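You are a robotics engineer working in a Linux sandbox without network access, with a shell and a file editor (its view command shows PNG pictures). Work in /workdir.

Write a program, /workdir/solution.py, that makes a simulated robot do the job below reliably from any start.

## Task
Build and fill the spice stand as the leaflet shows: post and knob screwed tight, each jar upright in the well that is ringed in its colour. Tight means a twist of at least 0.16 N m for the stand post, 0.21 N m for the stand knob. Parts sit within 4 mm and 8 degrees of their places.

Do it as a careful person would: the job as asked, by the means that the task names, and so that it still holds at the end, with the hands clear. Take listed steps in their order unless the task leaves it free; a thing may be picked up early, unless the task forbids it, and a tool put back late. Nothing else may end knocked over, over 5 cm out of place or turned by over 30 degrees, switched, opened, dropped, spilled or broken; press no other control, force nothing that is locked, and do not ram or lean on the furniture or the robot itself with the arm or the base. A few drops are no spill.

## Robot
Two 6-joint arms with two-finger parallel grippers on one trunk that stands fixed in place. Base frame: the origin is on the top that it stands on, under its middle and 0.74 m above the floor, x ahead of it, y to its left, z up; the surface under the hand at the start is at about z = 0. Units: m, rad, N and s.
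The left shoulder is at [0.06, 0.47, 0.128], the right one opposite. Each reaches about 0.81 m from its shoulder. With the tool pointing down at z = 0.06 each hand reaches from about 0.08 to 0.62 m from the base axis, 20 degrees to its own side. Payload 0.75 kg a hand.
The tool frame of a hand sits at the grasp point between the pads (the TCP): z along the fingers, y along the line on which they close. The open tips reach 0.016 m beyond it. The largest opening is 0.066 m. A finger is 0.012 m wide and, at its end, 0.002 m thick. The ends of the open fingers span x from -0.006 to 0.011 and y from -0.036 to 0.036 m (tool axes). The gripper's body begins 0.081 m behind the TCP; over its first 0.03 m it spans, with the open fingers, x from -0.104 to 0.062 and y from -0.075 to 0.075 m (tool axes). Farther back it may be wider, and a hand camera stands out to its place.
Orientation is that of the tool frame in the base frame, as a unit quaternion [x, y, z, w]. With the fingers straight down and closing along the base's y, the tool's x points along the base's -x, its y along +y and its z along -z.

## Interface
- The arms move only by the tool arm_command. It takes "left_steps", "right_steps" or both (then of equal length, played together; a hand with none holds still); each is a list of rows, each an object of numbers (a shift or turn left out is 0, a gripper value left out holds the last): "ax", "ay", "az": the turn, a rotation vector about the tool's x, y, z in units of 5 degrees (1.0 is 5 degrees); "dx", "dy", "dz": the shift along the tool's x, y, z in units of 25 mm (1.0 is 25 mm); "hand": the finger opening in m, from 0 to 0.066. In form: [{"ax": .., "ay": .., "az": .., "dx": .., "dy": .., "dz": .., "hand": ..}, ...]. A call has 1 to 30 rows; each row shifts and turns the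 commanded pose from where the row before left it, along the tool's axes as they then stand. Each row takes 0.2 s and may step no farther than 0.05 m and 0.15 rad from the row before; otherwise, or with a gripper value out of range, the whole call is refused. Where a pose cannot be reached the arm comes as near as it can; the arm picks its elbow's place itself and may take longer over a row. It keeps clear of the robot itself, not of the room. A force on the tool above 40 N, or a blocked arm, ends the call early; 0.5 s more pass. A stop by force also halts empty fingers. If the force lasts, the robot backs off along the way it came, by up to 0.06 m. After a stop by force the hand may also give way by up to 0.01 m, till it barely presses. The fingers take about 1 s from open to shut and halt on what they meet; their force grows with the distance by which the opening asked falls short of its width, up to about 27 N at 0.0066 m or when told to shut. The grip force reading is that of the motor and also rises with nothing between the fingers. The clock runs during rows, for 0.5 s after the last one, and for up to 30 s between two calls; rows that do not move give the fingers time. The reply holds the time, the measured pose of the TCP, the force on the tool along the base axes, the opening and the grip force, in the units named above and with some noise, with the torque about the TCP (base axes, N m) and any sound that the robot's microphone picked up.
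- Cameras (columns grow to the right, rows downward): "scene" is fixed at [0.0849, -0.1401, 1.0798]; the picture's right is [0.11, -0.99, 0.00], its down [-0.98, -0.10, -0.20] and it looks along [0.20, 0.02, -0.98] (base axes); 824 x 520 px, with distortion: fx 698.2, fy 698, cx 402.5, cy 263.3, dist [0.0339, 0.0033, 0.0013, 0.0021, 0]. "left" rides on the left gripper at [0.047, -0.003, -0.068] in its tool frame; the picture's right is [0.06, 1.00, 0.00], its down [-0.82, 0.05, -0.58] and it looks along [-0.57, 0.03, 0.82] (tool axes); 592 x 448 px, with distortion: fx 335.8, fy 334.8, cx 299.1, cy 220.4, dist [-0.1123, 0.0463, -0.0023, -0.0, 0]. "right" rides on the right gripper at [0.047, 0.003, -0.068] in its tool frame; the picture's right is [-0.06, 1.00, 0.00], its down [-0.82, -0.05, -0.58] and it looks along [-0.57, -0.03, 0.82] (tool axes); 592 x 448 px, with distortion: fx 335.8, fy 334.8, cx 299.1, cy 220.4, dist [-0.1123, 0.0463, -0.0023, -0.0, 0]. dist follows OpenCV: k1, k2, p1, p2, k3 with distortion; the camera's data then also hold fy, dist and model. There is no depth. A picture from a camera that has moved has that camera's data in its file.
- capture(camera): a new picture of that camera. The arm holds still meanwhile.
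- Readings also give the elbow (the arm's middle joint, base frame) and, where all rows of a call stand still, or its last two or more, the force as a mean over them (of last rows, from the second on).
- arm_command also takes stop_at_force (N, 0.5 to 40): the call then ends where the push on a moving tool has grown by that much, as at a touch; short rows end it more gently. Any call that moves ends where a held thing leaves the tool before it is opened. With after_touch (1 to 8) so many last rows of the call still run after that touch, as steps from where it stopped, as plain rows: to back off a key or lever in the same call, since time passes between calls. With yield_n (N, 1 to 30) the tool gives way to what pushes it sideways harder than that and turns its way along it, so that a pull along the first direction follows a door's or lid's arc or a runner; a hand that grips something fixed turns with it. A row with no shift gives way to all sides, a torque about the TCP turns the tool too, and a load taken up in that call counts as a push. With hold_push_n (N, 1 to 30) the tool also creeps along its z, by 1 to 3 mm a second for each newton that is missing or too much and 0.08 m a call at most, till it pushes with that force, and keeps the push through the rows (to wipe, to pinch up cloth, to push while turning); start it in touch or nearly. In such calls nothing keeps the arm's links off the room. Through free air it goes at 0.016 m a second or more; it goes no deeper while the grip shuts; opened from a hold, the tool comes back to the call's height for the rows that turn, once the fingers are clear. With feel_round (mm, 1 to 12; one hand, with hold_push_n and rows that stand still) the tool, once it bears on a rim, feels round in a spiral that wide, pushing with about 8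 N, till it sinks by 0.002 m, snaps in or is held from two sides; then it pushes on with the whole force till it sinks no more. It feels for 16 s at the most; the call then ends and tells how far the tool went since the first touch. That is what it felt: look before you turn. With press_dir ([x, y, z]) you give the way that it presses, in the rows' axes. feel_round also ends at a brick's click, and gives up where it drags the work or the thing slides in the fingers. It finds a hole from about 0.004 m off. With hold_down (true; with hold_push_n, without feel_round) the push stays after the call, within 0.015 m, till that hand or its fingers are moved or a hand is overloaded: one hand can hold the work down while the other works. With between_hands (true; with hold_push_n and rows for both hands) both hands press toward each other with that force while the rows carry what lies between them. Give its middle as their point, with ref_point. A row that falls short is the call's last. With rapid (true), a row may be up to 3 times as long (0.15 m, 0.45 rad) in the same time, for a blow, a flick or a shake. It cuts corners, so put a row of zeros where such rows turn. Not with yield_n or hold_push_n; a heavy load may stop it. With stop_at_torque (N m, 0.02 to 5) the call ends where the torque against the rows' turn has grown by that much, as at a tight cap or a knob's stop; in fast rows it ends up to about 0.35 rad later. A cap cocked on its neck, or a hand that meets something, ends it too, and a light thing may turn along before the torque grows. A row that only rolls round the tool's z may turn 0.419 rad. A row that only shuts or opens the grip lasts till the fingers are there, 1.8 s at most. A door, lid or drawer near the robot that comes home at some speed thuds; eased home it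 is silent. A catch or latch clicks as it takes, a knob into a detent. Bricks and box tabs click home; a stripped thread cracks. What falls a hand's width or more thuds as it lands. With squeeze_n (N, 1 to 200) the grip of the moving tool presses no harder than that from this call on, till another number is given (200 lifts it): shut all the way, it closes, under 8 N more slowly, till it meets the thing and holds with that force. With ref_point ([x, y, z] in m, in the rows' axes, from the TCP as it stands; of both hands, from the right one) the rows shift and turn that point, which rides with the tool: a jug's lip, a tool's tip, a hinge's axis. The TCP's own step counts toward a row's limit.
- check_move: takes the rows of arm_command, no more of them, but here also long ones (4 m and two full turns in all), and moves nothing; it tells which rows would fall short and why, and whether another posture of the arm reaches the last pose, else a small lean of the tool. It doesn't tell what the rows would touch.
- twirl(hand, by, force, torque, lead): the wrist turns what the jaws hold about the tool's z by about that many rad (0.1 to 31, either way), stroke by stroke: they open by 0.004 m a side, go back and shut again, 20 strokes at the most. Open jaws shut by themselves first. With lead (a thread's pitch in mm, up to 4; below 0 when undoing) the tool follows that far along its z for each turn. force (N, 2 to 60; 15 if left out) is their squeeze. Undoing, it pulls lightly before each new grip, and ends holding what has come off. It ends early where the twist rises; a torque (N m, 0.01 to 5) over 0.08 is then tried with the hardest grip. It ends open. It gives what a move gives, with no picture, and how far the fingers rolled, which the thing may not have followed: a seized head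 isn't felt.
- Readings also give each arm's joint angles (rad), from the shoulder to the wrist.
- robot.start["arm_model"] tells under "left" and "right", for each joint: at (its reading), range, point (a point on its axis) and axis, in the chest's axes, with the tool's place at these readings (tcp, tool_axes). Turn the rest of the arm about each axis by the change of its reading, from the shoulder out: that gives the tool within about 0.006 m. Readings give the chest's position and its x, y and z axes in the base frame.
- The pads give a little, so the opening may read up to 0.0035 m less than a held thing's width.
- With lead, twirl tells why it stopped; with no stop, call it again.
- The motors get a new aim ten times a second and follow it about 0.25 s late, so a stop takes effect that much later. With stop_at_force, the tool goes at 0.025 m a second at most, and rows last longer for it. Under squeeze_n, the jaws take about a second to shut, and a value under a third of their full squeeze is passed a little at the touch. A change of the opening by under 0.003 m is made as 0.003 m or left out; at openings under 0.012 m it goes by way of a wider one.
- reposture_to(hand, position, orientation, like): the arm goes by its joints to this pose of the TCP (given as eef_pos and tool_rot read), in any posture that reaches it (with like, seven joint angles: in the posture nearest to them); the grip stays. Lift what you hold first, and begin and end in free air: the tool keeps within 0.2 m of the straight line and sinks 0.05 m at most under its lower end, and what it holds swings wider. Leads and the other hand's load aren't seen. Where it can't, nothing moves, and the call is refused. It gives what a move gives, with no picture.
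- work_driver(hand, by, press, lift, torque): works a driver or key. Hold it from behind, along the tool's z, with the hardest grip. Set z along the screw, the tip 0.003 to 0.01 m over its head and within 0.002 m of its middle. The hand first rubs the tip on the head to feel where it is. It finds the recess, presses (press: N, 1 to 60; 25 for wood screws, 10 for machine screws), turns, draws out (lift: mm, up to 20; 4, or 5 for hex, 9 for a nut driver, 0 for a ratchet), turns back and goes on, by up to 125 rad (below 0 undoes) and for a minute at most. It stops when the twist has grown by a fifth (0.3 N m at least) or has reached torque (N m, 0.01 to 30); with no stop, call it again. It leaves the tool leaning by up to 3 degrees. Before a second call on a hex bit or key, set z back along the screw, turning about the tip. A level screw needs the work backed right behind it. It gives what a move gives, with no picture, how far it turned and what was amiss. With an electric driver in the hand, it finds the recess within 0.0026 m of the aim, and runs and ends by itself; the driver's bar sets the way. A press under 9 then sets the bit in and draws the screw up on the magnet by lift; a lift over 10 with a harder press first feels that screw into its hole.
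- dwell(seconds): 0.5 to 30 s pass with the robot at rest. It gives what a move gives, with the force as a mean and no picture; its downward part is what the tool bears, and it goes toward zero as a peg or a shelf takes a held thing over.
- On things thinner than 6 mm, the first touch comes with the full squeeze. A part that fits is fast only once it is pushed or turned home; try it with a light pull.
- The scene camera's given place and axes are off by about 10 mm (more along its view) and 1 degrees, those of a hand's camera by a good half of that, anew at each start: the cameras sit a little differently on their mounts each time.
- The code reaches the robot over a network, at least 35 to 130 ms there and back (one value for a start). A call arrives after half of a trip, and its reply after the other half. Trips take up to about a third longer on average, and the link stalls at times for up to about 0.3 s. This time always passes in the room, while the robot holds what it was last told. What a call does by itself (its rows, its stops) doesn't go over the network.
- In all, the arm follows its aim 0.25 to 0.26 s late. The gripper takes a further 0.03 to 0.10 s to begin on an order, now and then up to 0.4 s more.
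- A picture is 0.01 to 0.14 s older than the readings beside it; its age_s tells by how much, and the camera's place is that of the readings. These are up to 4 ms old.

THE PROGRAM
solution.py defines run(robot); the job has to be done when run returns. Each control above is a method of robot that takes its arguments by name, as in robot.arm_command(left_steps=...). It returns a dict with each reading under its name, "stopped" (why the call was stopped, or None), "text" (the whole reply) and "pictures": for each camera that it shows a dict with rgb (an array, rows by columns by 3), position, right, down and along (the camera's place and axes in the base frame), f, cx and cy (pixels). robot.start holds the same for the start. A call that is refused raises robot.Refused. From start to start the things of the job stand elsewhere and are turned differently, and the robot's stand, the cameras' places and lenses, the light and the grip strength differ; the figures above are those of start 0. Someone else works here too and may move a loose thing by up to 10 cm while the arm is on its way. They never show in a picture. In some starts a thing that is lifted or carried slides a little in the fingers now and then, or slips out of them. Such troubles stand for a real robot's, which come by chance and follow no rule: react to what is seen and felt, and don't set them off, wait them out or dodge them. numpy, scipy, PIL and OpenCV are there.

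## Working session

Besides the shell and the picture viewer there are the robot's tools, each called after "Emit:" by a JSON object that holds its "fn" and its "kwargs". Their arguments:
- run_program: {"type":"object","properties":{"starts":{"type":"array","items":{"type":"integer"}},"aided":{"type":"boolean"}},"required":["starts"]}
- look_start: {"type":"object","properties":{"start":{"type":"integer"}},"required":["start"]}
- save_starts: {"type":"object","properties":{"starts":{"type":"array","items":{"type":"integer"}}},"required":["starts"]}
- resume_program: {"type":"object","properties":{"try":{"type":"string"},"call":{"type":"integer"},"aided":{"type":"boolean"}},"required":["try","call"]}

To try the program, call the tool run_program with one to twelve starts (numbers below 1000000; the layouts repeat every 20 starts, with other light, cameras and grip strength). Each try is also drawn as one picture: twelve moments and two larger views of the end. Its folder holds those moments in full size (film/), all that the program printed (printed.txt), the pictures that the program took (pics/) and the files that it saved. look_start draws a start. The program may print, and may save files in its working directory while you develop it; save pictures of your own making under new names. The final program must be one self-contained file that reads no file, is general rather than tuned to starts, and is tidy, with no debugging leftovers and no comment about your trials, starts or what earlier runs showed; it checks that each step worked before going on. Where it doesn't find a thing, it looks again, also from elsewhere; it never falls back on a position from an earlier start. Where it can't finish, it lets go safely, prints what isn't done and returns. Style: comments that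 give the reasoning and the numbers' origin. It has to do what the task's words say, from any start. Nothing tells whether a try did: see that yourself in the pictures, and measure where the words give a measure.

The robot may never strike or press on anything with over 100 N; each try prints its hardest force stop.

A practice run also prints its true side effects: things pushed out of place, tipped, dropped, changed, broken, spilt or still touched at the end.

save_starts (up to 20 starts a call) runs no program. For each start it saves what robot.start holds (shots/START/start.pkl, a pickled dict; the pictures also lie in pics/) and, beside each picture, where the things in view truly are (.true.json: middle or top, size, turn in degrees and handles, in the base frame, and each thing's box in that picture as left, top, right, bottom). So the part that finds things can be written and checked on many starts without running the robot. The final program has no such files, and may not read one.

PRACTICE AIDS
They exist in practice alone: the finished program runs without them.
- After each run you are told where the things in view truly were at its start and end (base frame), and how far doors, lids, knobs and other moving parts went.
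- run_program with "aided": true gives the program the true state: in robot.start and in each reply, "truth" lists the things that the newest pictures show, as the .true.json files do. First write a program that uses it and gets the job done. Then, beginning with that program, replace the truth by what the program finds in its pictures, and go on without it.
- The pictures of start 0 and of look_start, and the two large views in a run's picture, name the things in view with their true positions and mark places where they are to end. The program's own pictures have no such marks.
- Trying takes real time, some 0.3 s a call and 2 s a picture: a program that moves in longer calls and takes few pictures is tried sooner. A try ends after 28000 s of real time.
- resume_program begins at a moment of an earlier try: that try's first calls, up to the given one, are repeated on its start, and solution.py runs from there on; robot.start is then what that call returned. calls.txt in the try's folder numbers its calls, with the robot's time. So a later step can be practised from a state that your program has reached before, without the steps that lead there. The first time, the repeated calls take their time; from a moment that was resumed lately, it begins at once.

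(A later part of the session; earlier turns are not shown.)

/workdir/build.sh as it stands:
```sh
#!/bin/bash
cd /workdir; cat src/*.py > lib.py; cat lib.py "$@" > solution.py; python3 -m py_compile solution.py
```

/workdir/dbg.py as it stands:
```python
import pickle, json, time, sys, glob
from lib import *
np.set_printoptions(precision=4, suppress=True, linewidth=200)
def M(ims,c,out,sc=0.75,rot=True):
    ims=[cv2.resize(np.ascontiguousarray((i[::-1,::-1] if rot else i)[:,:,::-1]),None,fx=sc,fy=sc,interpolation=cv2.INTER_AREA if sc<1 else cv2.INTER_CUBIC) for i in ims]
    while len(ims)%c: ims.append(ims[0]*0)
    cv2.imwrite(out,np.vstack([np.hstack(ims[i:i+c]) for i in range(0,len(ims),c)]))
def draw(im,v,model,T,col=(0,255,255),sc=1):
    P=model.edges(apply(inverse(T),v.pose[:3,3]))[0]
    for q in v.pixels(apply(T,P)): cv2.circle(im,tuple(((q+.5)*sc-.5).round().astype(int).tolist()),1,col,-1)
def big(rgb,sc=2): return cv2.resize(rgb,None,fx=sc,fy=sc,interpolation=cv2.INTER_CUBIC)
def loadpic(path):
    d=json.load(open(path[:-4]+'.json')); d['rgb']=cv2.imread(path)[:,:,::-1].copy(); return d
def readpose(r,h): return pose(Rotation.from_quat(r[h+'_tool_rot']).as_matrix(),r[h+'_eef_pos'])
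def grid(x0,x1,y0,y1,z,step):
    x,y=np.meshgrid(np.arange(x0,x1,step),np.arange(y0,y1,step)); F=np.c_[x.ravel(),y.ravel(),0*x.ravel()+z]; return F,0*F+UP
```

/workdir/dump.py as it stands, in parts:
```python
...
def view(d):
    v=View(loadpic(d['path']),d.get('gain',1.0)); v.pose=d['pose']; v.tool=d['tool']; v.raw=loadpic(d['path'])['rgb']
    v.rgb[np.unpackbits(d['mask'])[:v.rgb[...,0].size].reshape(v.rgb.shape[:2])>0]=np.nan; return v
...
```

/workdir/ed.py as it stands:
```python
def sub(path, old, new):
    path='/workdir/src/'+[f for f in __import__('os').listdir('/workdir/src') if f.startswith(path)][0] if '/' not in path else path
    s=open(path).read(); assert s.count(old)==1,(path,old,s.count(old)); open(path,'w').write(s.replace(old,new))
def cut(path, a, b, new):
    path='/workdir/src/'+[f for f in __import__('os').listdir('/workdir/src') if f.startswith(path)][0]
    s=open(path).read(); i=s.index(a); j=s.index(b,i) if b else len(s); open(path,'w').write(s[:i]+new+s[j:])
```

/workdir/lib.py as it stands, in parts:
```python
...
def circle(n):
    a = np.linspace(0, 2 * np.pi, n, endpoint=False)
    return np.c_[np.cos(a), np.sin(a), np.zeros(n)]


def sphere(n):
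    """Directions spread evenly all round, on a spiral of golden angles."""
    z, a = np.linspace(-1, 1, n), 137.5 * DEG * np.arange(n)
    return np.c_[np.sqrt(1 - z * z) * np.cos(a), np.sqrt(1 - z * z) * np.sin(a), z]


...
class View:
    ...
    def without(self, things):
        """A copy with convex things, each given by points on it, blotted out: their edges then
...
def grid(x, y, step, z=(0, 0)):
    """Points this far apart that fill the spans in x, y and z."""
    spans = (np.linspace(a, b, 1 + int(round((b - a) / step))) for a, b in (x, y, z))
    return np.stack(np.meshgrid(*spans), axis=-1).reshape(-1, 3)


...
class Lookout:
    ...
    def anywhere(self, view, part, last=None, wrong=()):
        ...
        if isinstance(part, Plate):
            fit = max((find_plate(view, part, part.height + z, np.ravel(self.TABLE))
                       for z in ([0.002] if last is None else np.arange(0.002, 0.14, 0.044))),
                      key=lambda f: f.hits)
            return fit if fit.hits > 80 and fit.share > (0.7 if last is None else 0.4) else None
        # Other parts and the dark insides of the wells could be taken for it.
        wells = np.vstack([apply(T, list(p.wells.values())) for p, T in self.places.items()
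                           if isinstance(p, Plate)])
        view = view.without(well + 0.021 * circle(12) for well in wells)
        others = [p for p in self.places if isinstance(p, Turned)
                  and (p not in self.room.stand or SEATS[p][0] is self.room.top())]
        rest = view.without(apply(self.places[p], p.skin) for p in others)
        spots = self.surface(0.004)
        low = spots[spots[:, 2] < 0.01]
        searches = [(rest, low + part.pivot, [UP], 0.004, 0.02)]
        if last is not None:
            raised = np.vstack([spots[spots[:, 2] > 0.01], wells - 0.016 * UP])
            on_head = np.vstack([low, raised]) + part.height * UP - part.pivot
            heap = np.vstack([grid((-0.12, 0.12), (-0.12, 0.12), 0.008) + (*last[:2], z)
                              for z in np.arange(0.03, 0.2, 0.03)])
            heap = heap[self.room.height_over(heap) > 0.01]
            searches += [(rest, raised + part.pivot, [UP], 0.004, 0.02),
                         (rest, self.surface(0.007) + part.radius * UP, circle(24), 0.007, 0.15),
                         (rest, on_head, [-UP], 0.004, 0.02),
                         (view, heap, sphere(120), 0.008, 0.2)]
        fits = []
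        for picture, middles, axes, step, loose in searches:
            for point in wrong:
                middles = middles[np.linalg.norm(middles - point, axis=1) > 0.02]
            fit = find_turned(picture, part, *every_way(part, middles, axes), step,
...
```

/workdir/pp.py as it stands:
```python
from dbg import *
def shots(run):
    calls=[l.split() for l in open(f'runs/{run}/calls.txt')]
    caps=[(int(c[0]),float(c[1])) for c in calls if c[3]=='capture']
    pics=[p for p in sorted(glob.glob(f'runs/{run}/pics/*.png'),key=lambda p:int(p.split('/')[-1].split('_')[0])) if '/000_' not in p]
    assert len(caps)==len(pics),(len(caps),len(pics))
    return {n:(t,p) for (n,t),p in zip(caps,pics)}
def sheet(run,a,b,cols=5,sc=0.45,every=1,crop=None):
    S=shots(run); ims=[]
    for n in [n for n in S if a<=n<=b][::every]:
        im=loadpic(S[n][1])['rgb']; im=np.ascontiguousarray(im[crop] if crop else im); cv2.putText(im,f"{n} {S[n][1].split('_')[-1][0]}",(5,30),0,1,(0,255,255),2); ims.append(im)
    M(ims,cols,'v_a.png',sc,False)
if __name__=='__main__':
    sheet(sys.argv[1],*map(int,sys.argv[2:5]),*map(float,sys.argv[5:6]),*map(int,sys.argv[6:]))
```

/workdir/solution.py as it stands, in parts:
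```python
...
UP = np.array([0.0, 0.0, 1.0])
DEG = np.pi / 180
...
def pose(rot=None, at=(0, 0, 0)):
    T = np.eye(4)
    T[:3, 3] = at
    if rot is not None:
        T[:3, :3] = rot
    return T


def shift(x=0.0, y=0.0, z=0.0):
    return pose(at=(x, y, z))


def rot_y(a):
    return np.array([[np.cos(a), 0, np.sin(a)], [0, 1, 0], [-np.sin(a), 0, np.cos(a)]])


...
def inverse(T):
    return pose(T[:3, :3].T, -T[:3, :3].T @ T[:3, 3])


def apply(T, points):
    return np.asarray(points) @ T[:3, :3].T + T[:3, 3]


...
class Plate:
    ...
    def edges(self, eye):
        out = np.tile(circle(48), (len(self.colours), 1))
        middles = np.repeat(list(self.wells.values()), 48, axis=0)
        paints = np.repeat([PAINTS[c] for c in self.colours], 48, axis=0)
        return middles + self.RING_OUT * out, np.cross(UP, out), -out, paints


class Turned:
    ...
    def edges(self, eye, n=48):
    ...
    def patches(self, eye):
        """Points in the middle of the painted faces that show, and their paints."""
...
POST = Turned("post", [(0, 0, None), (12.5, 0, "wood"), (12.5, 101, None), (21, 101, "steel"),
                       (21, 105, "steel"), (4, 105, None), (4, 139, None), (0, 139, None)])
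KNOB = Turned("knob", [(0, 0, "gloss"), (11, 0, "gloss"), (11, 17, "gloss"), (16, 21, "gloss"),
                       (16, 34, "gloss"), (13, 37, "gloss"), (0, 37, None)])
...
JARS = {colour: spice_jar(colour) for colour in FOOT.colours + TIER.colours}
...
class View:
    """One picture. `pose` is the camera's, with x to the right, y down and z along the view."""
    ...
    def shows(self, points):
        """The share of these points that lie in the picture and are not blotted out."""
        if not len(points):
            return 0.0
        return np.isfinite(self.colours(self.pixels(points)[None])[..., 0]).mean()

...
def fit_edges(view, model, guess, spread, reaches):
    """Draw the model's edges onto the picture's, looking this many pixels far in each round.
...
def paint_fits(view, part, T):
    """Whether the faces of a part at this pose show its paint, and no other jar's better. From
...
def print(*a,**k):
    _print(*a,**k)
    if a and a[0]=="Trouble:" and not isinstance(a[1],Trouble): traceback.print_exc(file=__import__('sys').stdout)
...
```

Emit:
{"fn": "run_program", "kwargs": {"starts": [111,202], "aided": true}}

```text
start 111: the program ran to its end; ended at 700 s after 476 calls; force stops 0; side effects: spice tier is still touched; picture: runs/034_start111/film.png
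truly, at the start (base frame, m): spice stand foot middle [0.332, -0.112, 0.022], turned -86.0 degrees; spice tier middle [0.342, -0.442, 0.014], turned -59.0 degrees; green oregano jar middle [0.337, 0.128, 0.042], turned -6.0 degrees; white sea salt jar middle [0.262, 0.2, 0.042], turned 1.0 degrees; red paprika jar middle [0.412, 0.055, 0.042], turned 8.0 degrees; blue thyme jar middle [0.337, 0.272, 0.042], turned 15.0 degrees; yellow mustard jar middle [0.412, 0.199, 0.042], turned -6.0 degrees; brown cumin jar middle [0.262, 0.056, 0.042], turned 1.0 degrees; orange cayenne jar middle [0.262, 0.272, 0.042], turned 8.0 degrees; purple sage jar middle [0.337, 0.056, 0.042], turned 15.0 degrees; black allspice jar middle [0.262, 0.128, 0.042], turned -6.0 degrees; teal parsley jar middle [0.412, 0.271, 0.042], turned 1.0 degrees; pink ginger jar middle [0.337, 0.2, 0.042], turned 8.0 degrees; stand post middle [0.383, -0.297, 0.074], turned -84.0 degrees; stand knob middle [0.273, -0.308, 0.023], turned -84.0 degrees; spice leaflet middle [0.598, -0.019, 0.133], turned -88.0 degrees
truly, at the end (base frame, m): spice stand foot middle [0.332, -0.112, 0.022], turned -86.0 degrees; spice tier middle [0.332, -0.108, 0.189], turned -84.0 degrees; green oregano jar middle [0.337, 0.128, 0.042], turned -6.0 degrees; white sea salt jar middle [0.262, 0.2, 0.042], turned 1.0 degrees; red paprika jar middle [0.412, 0.055, 0.042], turned 8.0 degrees; blue thyme jar middle [0.337, 0.272, 0.042], turned 15.0 degrees; yellow mustard jar middle [0.412, 0.199, 0.042], turned -6.0 degrees; brown cumin jar middle [0.262, 0.056, 0.042], turned 1.0 degrees; orange cayenne jar middle [0.262, 0.272, 0.042], turned 8.0 degrees; purple sage jar middle [0.337, 0.056, 0.042], turned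 15.0 degrees; black allspice jar middle [0.262, 0.128, 0.042], turned -6.0 degrees; teal parsley jar middle [0.412, 0.271, 0.042], turned 1.0 degrees; pink ginger jar middle [0.337, 0.2, 0.042], turned 8.0 degrees; stand post middle [0.332, -0.112, 0.098], turned -47.0 degrees; stand knob middle [0.273, -0.308, 0.023], turned -84.0 degrees; spice leaflet middle [0.598, -0.019, 0.133], turned -88.0 degrees

start 202: the program ran to its end; ended at 758 s after 499 calls; force stops 0; side effects: spice tier is still touched; picture: runs/034_start202/film.png
truly, at the start (base frame, m): spice stand foot middle [0.332, -0.112, 0.022], turned -86.0 degrees; spice tier middle [0.335, -0.446, 0.014], turned -56.0 degrees; green oregano jar middle [0.311, 0.172, 0.042], turned 3.0 degrees; white sea salt jar middle [0.226, 0.232, 0.042], turned 10.0 degrees; red paprika jar middle [0.396, 0.112, 0.042], turned 17.0 degrees; blue thyme jar middle [0.289, 0.315, 0.042], turned 24.0 degrees; yellow mustard jar middle [0.374, 0.255, 0.042], turned 3.0 degrees; brown cumin jar middle [0.247, 0.09, 0.042], turned 10.0 degrees; orange cayenne jar middle [0.215, 0.303, 0.042], turned 17.0 degrees; purple sage jar middle [0.322, 0.101, 0.042], turned 24.0 degrees; black allspice jar middle [0.237, 0.161, 0.042], turned 3.0 degrees; teal parsley jar middle [0.363, 0.326, 0.042], turned 10.0 degrees; pink ginger jar middle [0.3, 0.243, 0.042], turned 17.0 degrees; stand post middle [0.368, -0.3, 0.074], turned -81.0 degrees; stand knob middle [0.26, -0.317, 0.023], turned -81.0 degrees; spice leaflet middle [0.603, -0.099, 0.133], turned -88.0 degrees
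truly, at the end (base frame, m): spice stand foot middle [0.332, -0.112, 0.022], turned -86.0 degrees; spice tier middle [0.331, -0.114, 0.19], turned -83.0 degrees; green oregano jar middle [0.311, 0.172, 0.042], turned 3.0 degrees; white sea salt jar middle [0.226, 0.232, 0.042], turned 10.0 degrees; red paprika jar middle [0.396, 0.112, 0.042], turned 17.0 degrees; blue thyme jar middle [0.289, 0.315, 0.042], turned 24.0 degrees; brown cumin jar middle [0.247, 0.09, 0.042], turned 10.0 degrees; orange cayenne jar middle [0.215, 0.303, 0.042], turned 17.0 degrees; purple sage jar middle [0.322, 0.101, 0.042], turned 24.0 degrees; black allspice jar middle [0.237, 0.161, 0.042], turned 3.0 degrees; teal parsley jar middle [0.363, 0.326, 0.042], turned 10.0 degrees; pink ginger jar middle [0.3, 0.243, 0.042], turned 17.0 degrees; stand post middle [0.332, -0.112, 0.098], turned -66.0 degrees; stand knob middle [0.26, -0.317, 0.023], turned -81.0 degrees; spice leaflet middle [0.603, -0.099, 0.133], turned -88.0 degrees; pale blue jar tray middle [0.305, 0.208, 0.006], turned -81.0 degrees
```

```bash
cd /workdir && for s in 111 202; do echo == $s; grep -h -E 'TRIAL|Trouble|Error|    call' runs/034_start$s/log.txt | grep -v torque | cut -c1-260; done
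```

```text
== 111
TRIAL 0 [1.5 0. ] . . . (0.4,0.7,30|0°|-0N) (0.3,-1.2,25|0°|-1N) (0.6,-0.8,12|0°|-2N) ok [0.332, -0.112, 0.022] -86.0
TRIAL 1 [0.4 1.4] . (-0.7,0.6,34|3°|0N) . (0.0,1.0,27|0°|2N) (0.5,-0.5,15|0°|-1N) ok [0.332, -0.112, 0.022] -86.0
TRIAL 2 [-1.3  0.7] . . (-0.4,0.2,32|1°|1N) (-0.1,0.2,28|1°|1N) (0.6,0.6,14|1°|-0N) ok [0.332, -0.112, 0.022] -86.0
TRIAL 3 [-1.1 -1.1] . . . (1.0,0.3,29|0°|-0N) (0.6,0.9,25|1°|0N) (-0.9,-0.1,20|1°|6N) . . (0.2,0.0,27|0°|0N) (-0.8,0.2,20|1°|4N) . . (-0.6,-0.6,29|0°|0N) (-0.7,0.2,20|1°|5N) . . (-0.2,0.6,29|0°|1N) (-0.3,-0.5,14|0°|0N) ok [0.332, -0.112, 0.022] -86.0
TRIAL 4 [ 0.8 -1.3] . . . (0.2,0.9,27|0°|0N) (-0.4,-0.2,14|0°|-1N) ok [0.332, -0.112, 0.022] -86.0
TRIAL 5 [1.4 0.4] . . (0.2,0.8,25|0°|0N) (0.4,-0.7,15|0°|2N) ok [0.332, -0.112, 0.022] -86.0
TRIAL 6 [0.  1.5] . . . (0.3,0.2,29|0°|-1N) (0.7,-0.0,26|1°|-1N) (1.0,-0.1,16|0°|0N) ok [0.332, -0.112, 0.022] -86.0
TRIAL 7 [-1.4  0.4] . . . . (-0.7,-0.4,27|1°|-1N) (0.8,-0.1,16|0°|0N) ok [0.332, -0.112, 0.022] -86.0
TRIAL 8 [-0.7 -1.3] . . (0.6,-0.1,26|0°|-1N) (-0.5,0.7,15|0°|2N) ok [0.332, -0.112, 0.022] -86.0
TRIAL 9 [ 1.1 -1.1] . . (0.7,0.5,29|0°|1N) (0.3,0.2,15|0°|-1N) ok [0.332, -0.112, 0.022] -86.0
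TRIAL 10 [2.2 1.2] . . (0.8,0.4,27|0°|1N) (0.7,-0.1,15|0°|-1N) ok [0.332, -0.112, 0.022] -86.0
TRIAL 11 [-0.6  2.4] . . (0.6,-0.3,27|1°|1N) (0.8,0.1,15|0°|1N) ok [0.332, -0.112, 0.022] -86.0
TRIAL 12 [-2.5  0. ] . . (1.0,0.1,26|0°|0N) (-0.0,0.7,13|0°|-1N) ok [0.332, -0.112, 0.022] -86.0
TRIAL 13 [-0.6 -2.4] . . . (0.6,-0.8,28|0°|1N) (-0.4,0.7,15|1°|1N) ok [0.332, -0.112, 0.022] -86.0
TRIAL 14 [ 2.2 -1.3] . (-0.1,-0.1,34|2°|-0N) . (0.8,0.0,27|0°|-1N) (0.1,-0.6,14|1°|-0N) ok [0.332, -0.112, 0.022] -86.0
TRIAL 15 [1.8 1.8] . . (0.2,-0.4,30|0°|2N) (0.1,-1.2,27|0°|-1N) (0.6,-0.7,13|0°|-1N) ok [0.332, -0.112, 0.022] -86.0
TRIAL 16 [-1.3  2.2] . . (0.4,0.3,31|0°|-0N) (1.1,0.1,26|1°|-0N) (1.0,0.2,15|0°|5N) ok [0.332, -0.112, 0.022] -86.0
TRIAL 17 [-2.4 -0.6] . . (0.5,0.3,28|0°|0N) (0.1,-0.1,12|1°|-3N) ok [0.332, -0.112, 0.022] -86.0
TRIAL 18 [ 0.  -2.5] . . (0.7,-0.0,28|1°|-1N) (-0.6,0.0,14|1°|1N) ok [0.332, -0.112, 0.022] -86.0
TRIAL 19 [ 2.4 -0.6] . . (0.7,0.5,30|1°|0N) (-0.1,-1.0,27|0°|0N) (-0.7,-0.7,15|1°|1N) ok [0.332, -0.112, 0.022] -86.0
== 202
TRIAL 0 [1.5 0. ] . . (0.5,0.6,29|0°|0N) (-0.1,-1.1,25|1°|1N) (-0.1,-1.3,15|1°|3N) ok [0.332, -0.112, 0.022] -86.0
TRIAL 1 [0.4 1.4] . . (0.9,0.0,26|0°|2N) (0.5,-0.7,13|0°|-1N) ok [0.332, -0.112, 0.022] -86.0
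TRIAL 2 [-1.3  0.7] . . (-0.3,-0.8,27|0°|1N) (0.5,0.5,15|0°|2N) ok [0.332, -0.112, 0.022] -86.0
TRIAL 3 [-1.1 -1.1] . . (0.5,0.4,30|0°|2N) (0.3,0.6,26|0°|1N) (-0.9,-0.3,20|2°|5N) . . (0.4,0.1,29|0°|1N) (-0.6,0.6,26|0°|1N) (-0.6,0.4,15|0°|1N) ok [0.332, -0.112, 0.022] -86.0
TRIAL 4 [ 0.8 -1.3] . . (0.5,0.4,29|0°|1N) (-0.5,-0.7,15|0°|3N) ok [0.332, -0.112, 0.022] -86.0
TRIAL 5 [1.4 0.4] . . (0.0,0.4,28|0°|1N) (-0.4,-1.3,20|2°|4N) . . (-0.0,0.6,26|0°|0N) (0.3,-0.8,14|0°|-2N) ok [0.332, -0.112, 0.022] -86.0
TRIAL 6 [0.  1.5] . . (0.3,0.4,29|0°|1N) (1.0,0.1,24|0°|-0N) (0.7,-0.6,15|0°|1N) ok [0.332, -0.112, 0.022] -86.0
TRIAL 7 [-1.4  0.4] . . (0.9,0.2,30|0°|0N) (0.5,0.4,25|0°|1N) (0.7,0.2,13|0°|-1N) ok [0.332, -0.112, 0.022] -86.0
TRIAL 8 [-0.7 -1.3] . . (-0.1,-0.1,30|0°|-1N) (-0.5,0.0,22|0°|-3N) (-0.6,0.6,20|0°|7N) . . . (-0.4,-0.2,26|0°|0N) (-0.5,0.2,16|1°|1N) ok [0.332, -0.112, 0.022] -86.0
TRIAL 9 [ 1.1 -1.1] . . (0.6,-0.2,27|0°|-0N) (-0.4,-0.9,15|0°|1N) ok [0.332, -0.112, 0.022] -86.0
TRIAL 10 [2.2 1.2] . . (-0.3,0.3,28|0°|2N) (0.4,-1.3,15|1°|2N) ok [0.332, -0.112, 0.022] -86.0
TRIAL 11 [-0.6  2.4] . . (0.6,0.5,28|0°|-0N) (1.0,-0.5,15|0°|1N) ok [0.332, -0.112, 0.022] -86.0
TRIAL 12 [-2.5  0. ] . . (0.0,-0.0,29|0°|0N) (-0.0,0.8,23|0°|1N) (-0.3,0.6,20|1°|7N) . . (0.8,0.1,28|0°|0N) (-0.4,0.6,15|0°|6N) ok [0.332, -0.112, 0.022] -86.0
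TRIAL 13 [-0.6 -2.4] . . . (0.1,0.9,30|1°|1N) (-0.9,0.1,26|1°|1N) (-0.7,0.4,14|1°|3N) ok [0.332, -0.112, 0.022] -86.0
TRIAL 14 [ 2.2 -1.3] . . (-0.1,0.0,29|0°|1N) (-0.5,-0.9,15|0°|2N) ok [0.332, -0.112, 0.022] -86.0
TRIAL 15 [1.8 1.8] . . (0.2,0.5,29|0°|0N) (0.9,-0.9,15|0°|3N) ok [0.332, -0.112, 0.022] -86.0
TRIAL 16 [-1.3  2.2] . . (-0.5,-0.4,30|0°|1N) (0.9,0.2,25|0°|1N) (0.9,-0.1,15|1°|2N) ok [0.332, -0.112, 0.022] -86.0
TRIAL 17 [-2.4 -0.6] . . (-0.2,0.3,30|0°|1N) (-0.2,0.9,27|0°|2N) (-0.2,0.6,20|1°|8N) . . . (-0.2,-0.7,29|0°|1N) (-0.6,0.8,25|0°|2N) (-0.5,0.7,13|1°|2N) ok [0.332, -0.112, 0.022] -86.0
TRIAL 18 [ 0.  -2.5] . . (-0.6,-0.7,28|0°|1N) (-0.6,0.4,15|0°|3N) ok [0.332, -0.112, 0.022] -86.0
TRIAL 19 [ 2.4 -0.6] . (0.3,0.5,31|5°|1N) . (0.0,-0.8,28|0°|0N) (0.7,-0.7,16|0°|1N) ok [0.332, -0.112, 0.022] -86.0
```

```bash
cd /workdir && cat > /tmp/p4.py <<'E'
import sys; sys.path.insert(0,'/workdir')
from ed import *
sub('g_','''        view = view.without(well + 0.021 * circle(12) for well in wells)
''','''        whole, view = view, view.without(well + 0.021 * circle(12) for well in wells)
''')
sub('g_','''            searches += [(rest, raised''','''            # A jar may also lean in the well that it was left in, by up to 40 degrees.
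            leaning = last + grid((-0.025, 0.025), (-0.025, 0.025), 0.005, (-0.01, -0.005))
            if np.linalg.norm(wells - last, axis=1).min() < 0.035:
                searches.insert(0, (whole, leaning, sphere(400)[350:], 0.005, 0.15))
            searches += [(rest, raised''')
E
python3 /tmp/p4.py; ./build.sh; python3 t50.py 709 741
```

```text
709 left 76 near None 0.87 anywhere (109, np.float64(0.8), array([-5., -3.,  8.]), array([0.11, 0.46, 0.88])) 0.1 0.2
715 right 126 near None 1.0 anywhere (141, np.float64(0.85), array([-2., -4.,  9.]), array([0.09, 0.47, 0.88])) 0.1 0.3
717 right 127 near None 0.97 anywhere (134, np.float64(0.76), array([-2., -3.,  7.]), array([0.08, 0.47, 0.88])) 0.1 0.3
720 left 123 near None 1.0 anywhere (133, np.float64(0.83), array([-6., -3.,  9.]), array([0.1 , 0.45, 0.89])) 0.1 0.4
722 left 108 near None 1.0 anywhere (130, np.float64(0.8), array([-6., -1.,  8.]), array([0.1 , 0.46, 0.88])) 0.2 0.4
725 right 109 near None 1.0 anywhere (127, np.float64(0.81), array([-4., -3.,  8.]), array([0.1 , 0.46, 0.88])) 0.1 0.3
729 right 111 near None 1.0 anywhere (58, 0.98, array([ 43.,  87., -23.]), array([ 0.34,  0.54, -0.77])) 0.1 6.1
732 right 59 near None 0.0 anywhere (98, np.float64(0.86), array([-601., -154., -106.]), array([-0.92, -0.28, -0.26])) 0.0 2.4
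734 right 111 near None 0.75 anywhere (83, np.float64(0.73), array([-13., -61., -93.]), array([0.2 , 0.58, 0.79])) 0.1 8.1
737 left 115 near None 0.4 anywhere None 0.1 4.5
739 left 115 near None 0.4 anywhere None 0.1 5.0
741 right 46 near None 1.0 anywhere (105, np.float64(0.68), array([-0., -5.,  8.]), array([0.08, 0.5 , 0.86])) 0.1 7.2
```

```bash
cd /workdir && diff sol_029.py solution.py; awk 'length>100' solution.py | wc -l; cat src/d_linkage.py; tail -3 solution.py; python3 -m pyflakes solution.py 2>&1 | head
```

```text
241c241
<                 if paint and shows.any():
---
>                 if paint:
369a370,371
>         if not len(points):
>             return 0.0
437a440,441
>         if len(points) < 12:  # A jar seen from straight below shows no paint.
>             return Fit(guess)
1270c1274
<         view = view.without(well + 0.021 * circle(12) for well in wells)
---
>         whole, view = view, view.without(well + 0.021 * circle(12) for well in wells)
1282a1287,1290
>             # A jar may also lean in the well that it was left in, by up to 40 degrees.
>             leaning = last + grid((-0.025, 0.025), (-0.025, 0.025), 0.005, (-0.01, -0.005))
>             if np.linalg.norm(wells - last, axis=1).min() < 0.035:
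>                 searches.insert(0, (whole, leaning, sphere(400)[350:], 0.005, 0.15))
1595a1604,1615
> def step_down(part, height, rest):
>     """From a height over its seat: the next one to aim a part at, and the one that it must get
>     down to. Till it is past each ledge the steps are short, so that it is hardly pressed there.
>     The tier meets a second ledge where the stud's thread ends."""
>     for ledge in [SEATS[part][2]] + [TIER.height] * (part is TIER):
>         if height > ledge - 0.0018:
>             return ledge - (0.009 if wiggle(part) else 0.006), ledge - 0.0018
>         if height > ledge - 0.005:
>             return height - 0.004, height - 0.001
>     return rest - 0.002, height - 0.001
> 
> 
1739c1759,1760
<         way to its middle; a jar is twisted to and fro meanwhile."""
---
>         way to its middle. A jar is twisted to and fro meanwhile. The tier is moved to and fro
>         along four lines as it passes the stud's ledge, and so comes over its middle."""
1741,1742c1762,1768
<         arm.slide(*(shift(*by * (1, 1, share)) @ twisted(T, arm.in_hand, 0, way * wiggle(arm.held))
<                     for share, way in ((0.55, 0), (0.7, 1), (0.9, -1), (1, 0))), stop_at_force=25)
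---
>         ways = [twisted(T, arm.in_hand, 0, way * wiggle(arm.held)) for way in (0, 1, -1, 0)]
>         shares = 0.55, 0.7, 0.9, 1
>         if arm.held is TIER and height < TIER.height < off[2, 3] + 0.002:
>             ways = [T, *(shift(*r * way) @ T for way in circle(8)[:4] for r in (0.003, -0.003)), T]
>             shares = np.linspace(0.3, 1, len(ways))
>         arm.slide(*(shift(*by * (1, 1, share)) @ way for share, way in zip(shares, ways)),
>                   stop_at_force=25)
1747c1773
<         part, entry = arm.held, SEATS[arm.held][2]
---
>         part = arm.held
1749c1775
<         for _ in range(4):
---
>         for _ in range(5):
1751,1754c1777,1778
<             # Till the part is past the bevels the steps are short, so that it is hardly pressed.
<             goal = entry - (0.009 if wiggle(part) else 0.006)
<             for _ in range(5):
<                 before = off[2, 3]
---
>             for _ in range(7):
>                 goal, at_least = step_down(part, off[2, 3], rest)
1759c1783
<                 if off[2, 3] > min(entry - 0.0018, before - 0.001):
---
>                 if off[2, 3] > at_least:
1761d1784
<                 goal = rest - 0.002 if off[2, 3] < entry - 0.005 else off[2, 3] - 0.004
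0
# ---------------------------------------------------------------------------------------------
# The arms' geometry

class Linkage:
    """One arm's six joints: waist, shoulder, elbow, forearm roll, wrist pitch and wrist roll.
    The lengths and ranges are those of the robot's arm model."""
    UPPER, CRANK, FORE, HAND = 0.3, 0.05955, 0.3, 0.1997
    LOW = np.array([-2.9, -1.7, 0.0, -2.9, 0.25, -2.95])
    HIGH = np.array([2.9, 1.2, 2.9, 2.9, 2.15, 2.95])

    def __init__(self, shoulder):
        self.shoulder = np.array(shoulder)
        self.offsets, self.sag = np.zeros(6), np.zeros(6)

    def links(self, q):
        """For rows of joint angles: the elbows, the wrists, and the axes of forearm and tool."""
        upper = Rotation.from_euler("ZY", q[:, :2])
        fore = upper * Rotation.from_euler("YZ", q[:, 2:4])
        tool = fore * Rotation.from_euler("YZ", q[:, 4:])
        elbow = self.shoulder + upper.as_matrix() @ (self.CRANK, 0, self.UPPER)
        fore = fore.as_matrix()
        return elbow, elbow + self.FORE * fore[:, :, 2], fore, tool.as_matrix()

    def tool(self, q):
        _, wrist, _, axes = self.links(q[None])
        return pose(axes[0], wrist[0] + self.HAND * axes[0, :, 2])

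    def joints(self, T):
        """The joint angles, elbow up, for a tool pose; stretched out where it is too far."""
        wrist = T[:3, 3] - self.HAND * T[:3, 2] - self.shoulder
        far, upper = np.linalg.norm(wrist), np.hypot(self.UPPER, self.CRANK)
        crank = np.arctan2(self.CRANK, self.UPPER)
        bend = np.arccos(np.clip((far ** 2 - upper ** 2 - self.FORE ** 2)
                                 / (2 * upper * self.FORE), -1, 1))
        stoop = np.arccos(wrist[2] / far) - np.arctan2(self.FORE * np.sin(bend),
                                                       upper + self.FORE * np.cos(bend))
        M = (rot_z(bearing(wrist)) @ rot_y(stoop + bend)).T @ T[:3, :3]
        return np.array([bearing(wrist), stoop - crank, bend + crank, np.arctan2(M[1, 2], M[0, 2]),
                         np.arccos(np.clip(M[2, 2], -1, 1)), np.arctan2(M[2, 1], -M[2, 0])])

    def error(self, q):
        """How far the joints truly are from these readings: each by a fixed offset, and by a
        sag that grows with the lever of the hand's weight about it."""
        elbow, wrist, fore, tool = (a[0] for a in self.links(q[None]))
        weight = wrist + 0.45 * self.HAND * tool[:, 2]
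        level = rot_z(q[0])[:, 1]
        axes = np.array([UP, level, level, fore[:, 2], fore[:, 1], tool[:, 2]])
        levers = weight - np.array([self.shoulder, self.shoulder, elbow, wrist, wrist, wrist])
        return self.offsets + self.sag * (np.cross(levers, -UP) * axes).sum(axis=1)

    def true(self, reading):
        return reading + self.error(reading)

    def reading(self, q):
        return q - self.error(q - self.error(q))


def fit_linkages(sightings, foot):
    """Set the arms' joint errors and camera mounts from their sightings of the foot: for each
    arm, pairs of joint readings and a fit in the camera's frame. Gives the foot's pose, and how
    far the worst sighting is from agreeing with the others, in units of its expected error."""
    # Offsets reach 4 degrees, sag 1 degree; the fingers fix the mount to 0.3 mm and 0.3 degrees.
    of_arm = np.r_[[0.01] * 3, [0.03] * 3, 1e-6, 0.03, 0.05, 0.15, 0.15, 1e-6,
                   [0.0004] * 3, [0.005] * 3]
    spread = np.r_[0.02, 0.02, 0.0002, 1e-6, 1e-6, 0.06, np.tile(of_arm, len(sightings))]
    # The model explains a sighting to about 0.5 mm and 0.15 degrees.
    scatter = np.diag(np.square([0.0005] * 3 + [0.0025] * 3))
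    mounts = {arm: arm.mount for arm in sightings}

    def misses(x):
        x, found = x * spread, []
        to_foot = inverse(foot @ from_vector(x[:6]))
        for arm, values in zip(sightings, np.split(x[6:], len(sightings))):
            linkage = arm.linkage
            linkage.offsets, linkage.sag, on_tool = np.split(values, 3)
            arm.mount = from_vector(on_tool) @ mounts[arm]
            for reading, fit in sightings[arm]:
                miss = to_foot @ linkage.tool(linkage.true(reading)) @ arm.mount @ fit.pose
                found.append(np.linalg.solve(np.linalg.cholesky(fit.covariance + scatter),
                                             to_vector(miss)))
        return np.array(found)

    x = least_squares(lambda x: np.r_[misses(x).ravel(), x], 0 * spread, ftol=1e-3).x
    return foot @ from_vector((x * spread)[:6]), np.linalg.norm(misses(x), axis=1).max()



def run(robot):
    Job(robot).work()
python3.13: No module named pyflakes
```

```bash
cd /workdir && cat > t51.py <<'E'
from dbg import *
bad=0
for part in (POST,KNOB,JARS['white'],JARS['black']):
    for d in np.r_[np.arange(0.005,0.2,0.005),np.arange(0.2,1,0.05)]:
        for b in range(-12,13):
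            eye=d*rot_y(-b*8*DEG)[:,0]+UP*part.height/2
            p=part.patches(eye)[0]; e=part.edges(eye,24)[0]
            if len(p)>=2 and not len(e): bad+=1; print(part.name,d,b)
print('bad',bad)
v=View(loadpic('start0/pics/000_left.png')); J=JARS['black']
T=v.pose@shift(z=0.2)
print(fit_edges(v,J,T,[0.01]*6,(5,3)).hits, v.shows(apply(T,J.edges(apply(inverse(T),v.pose[:3,3]))[0])), paint_fits(v,J,T))
E
python3 t51.py; rm -rf src_d; cp -r src src_d; cp solution.py sol_035.py
```

```text
bad 0
0 0.0 False
```

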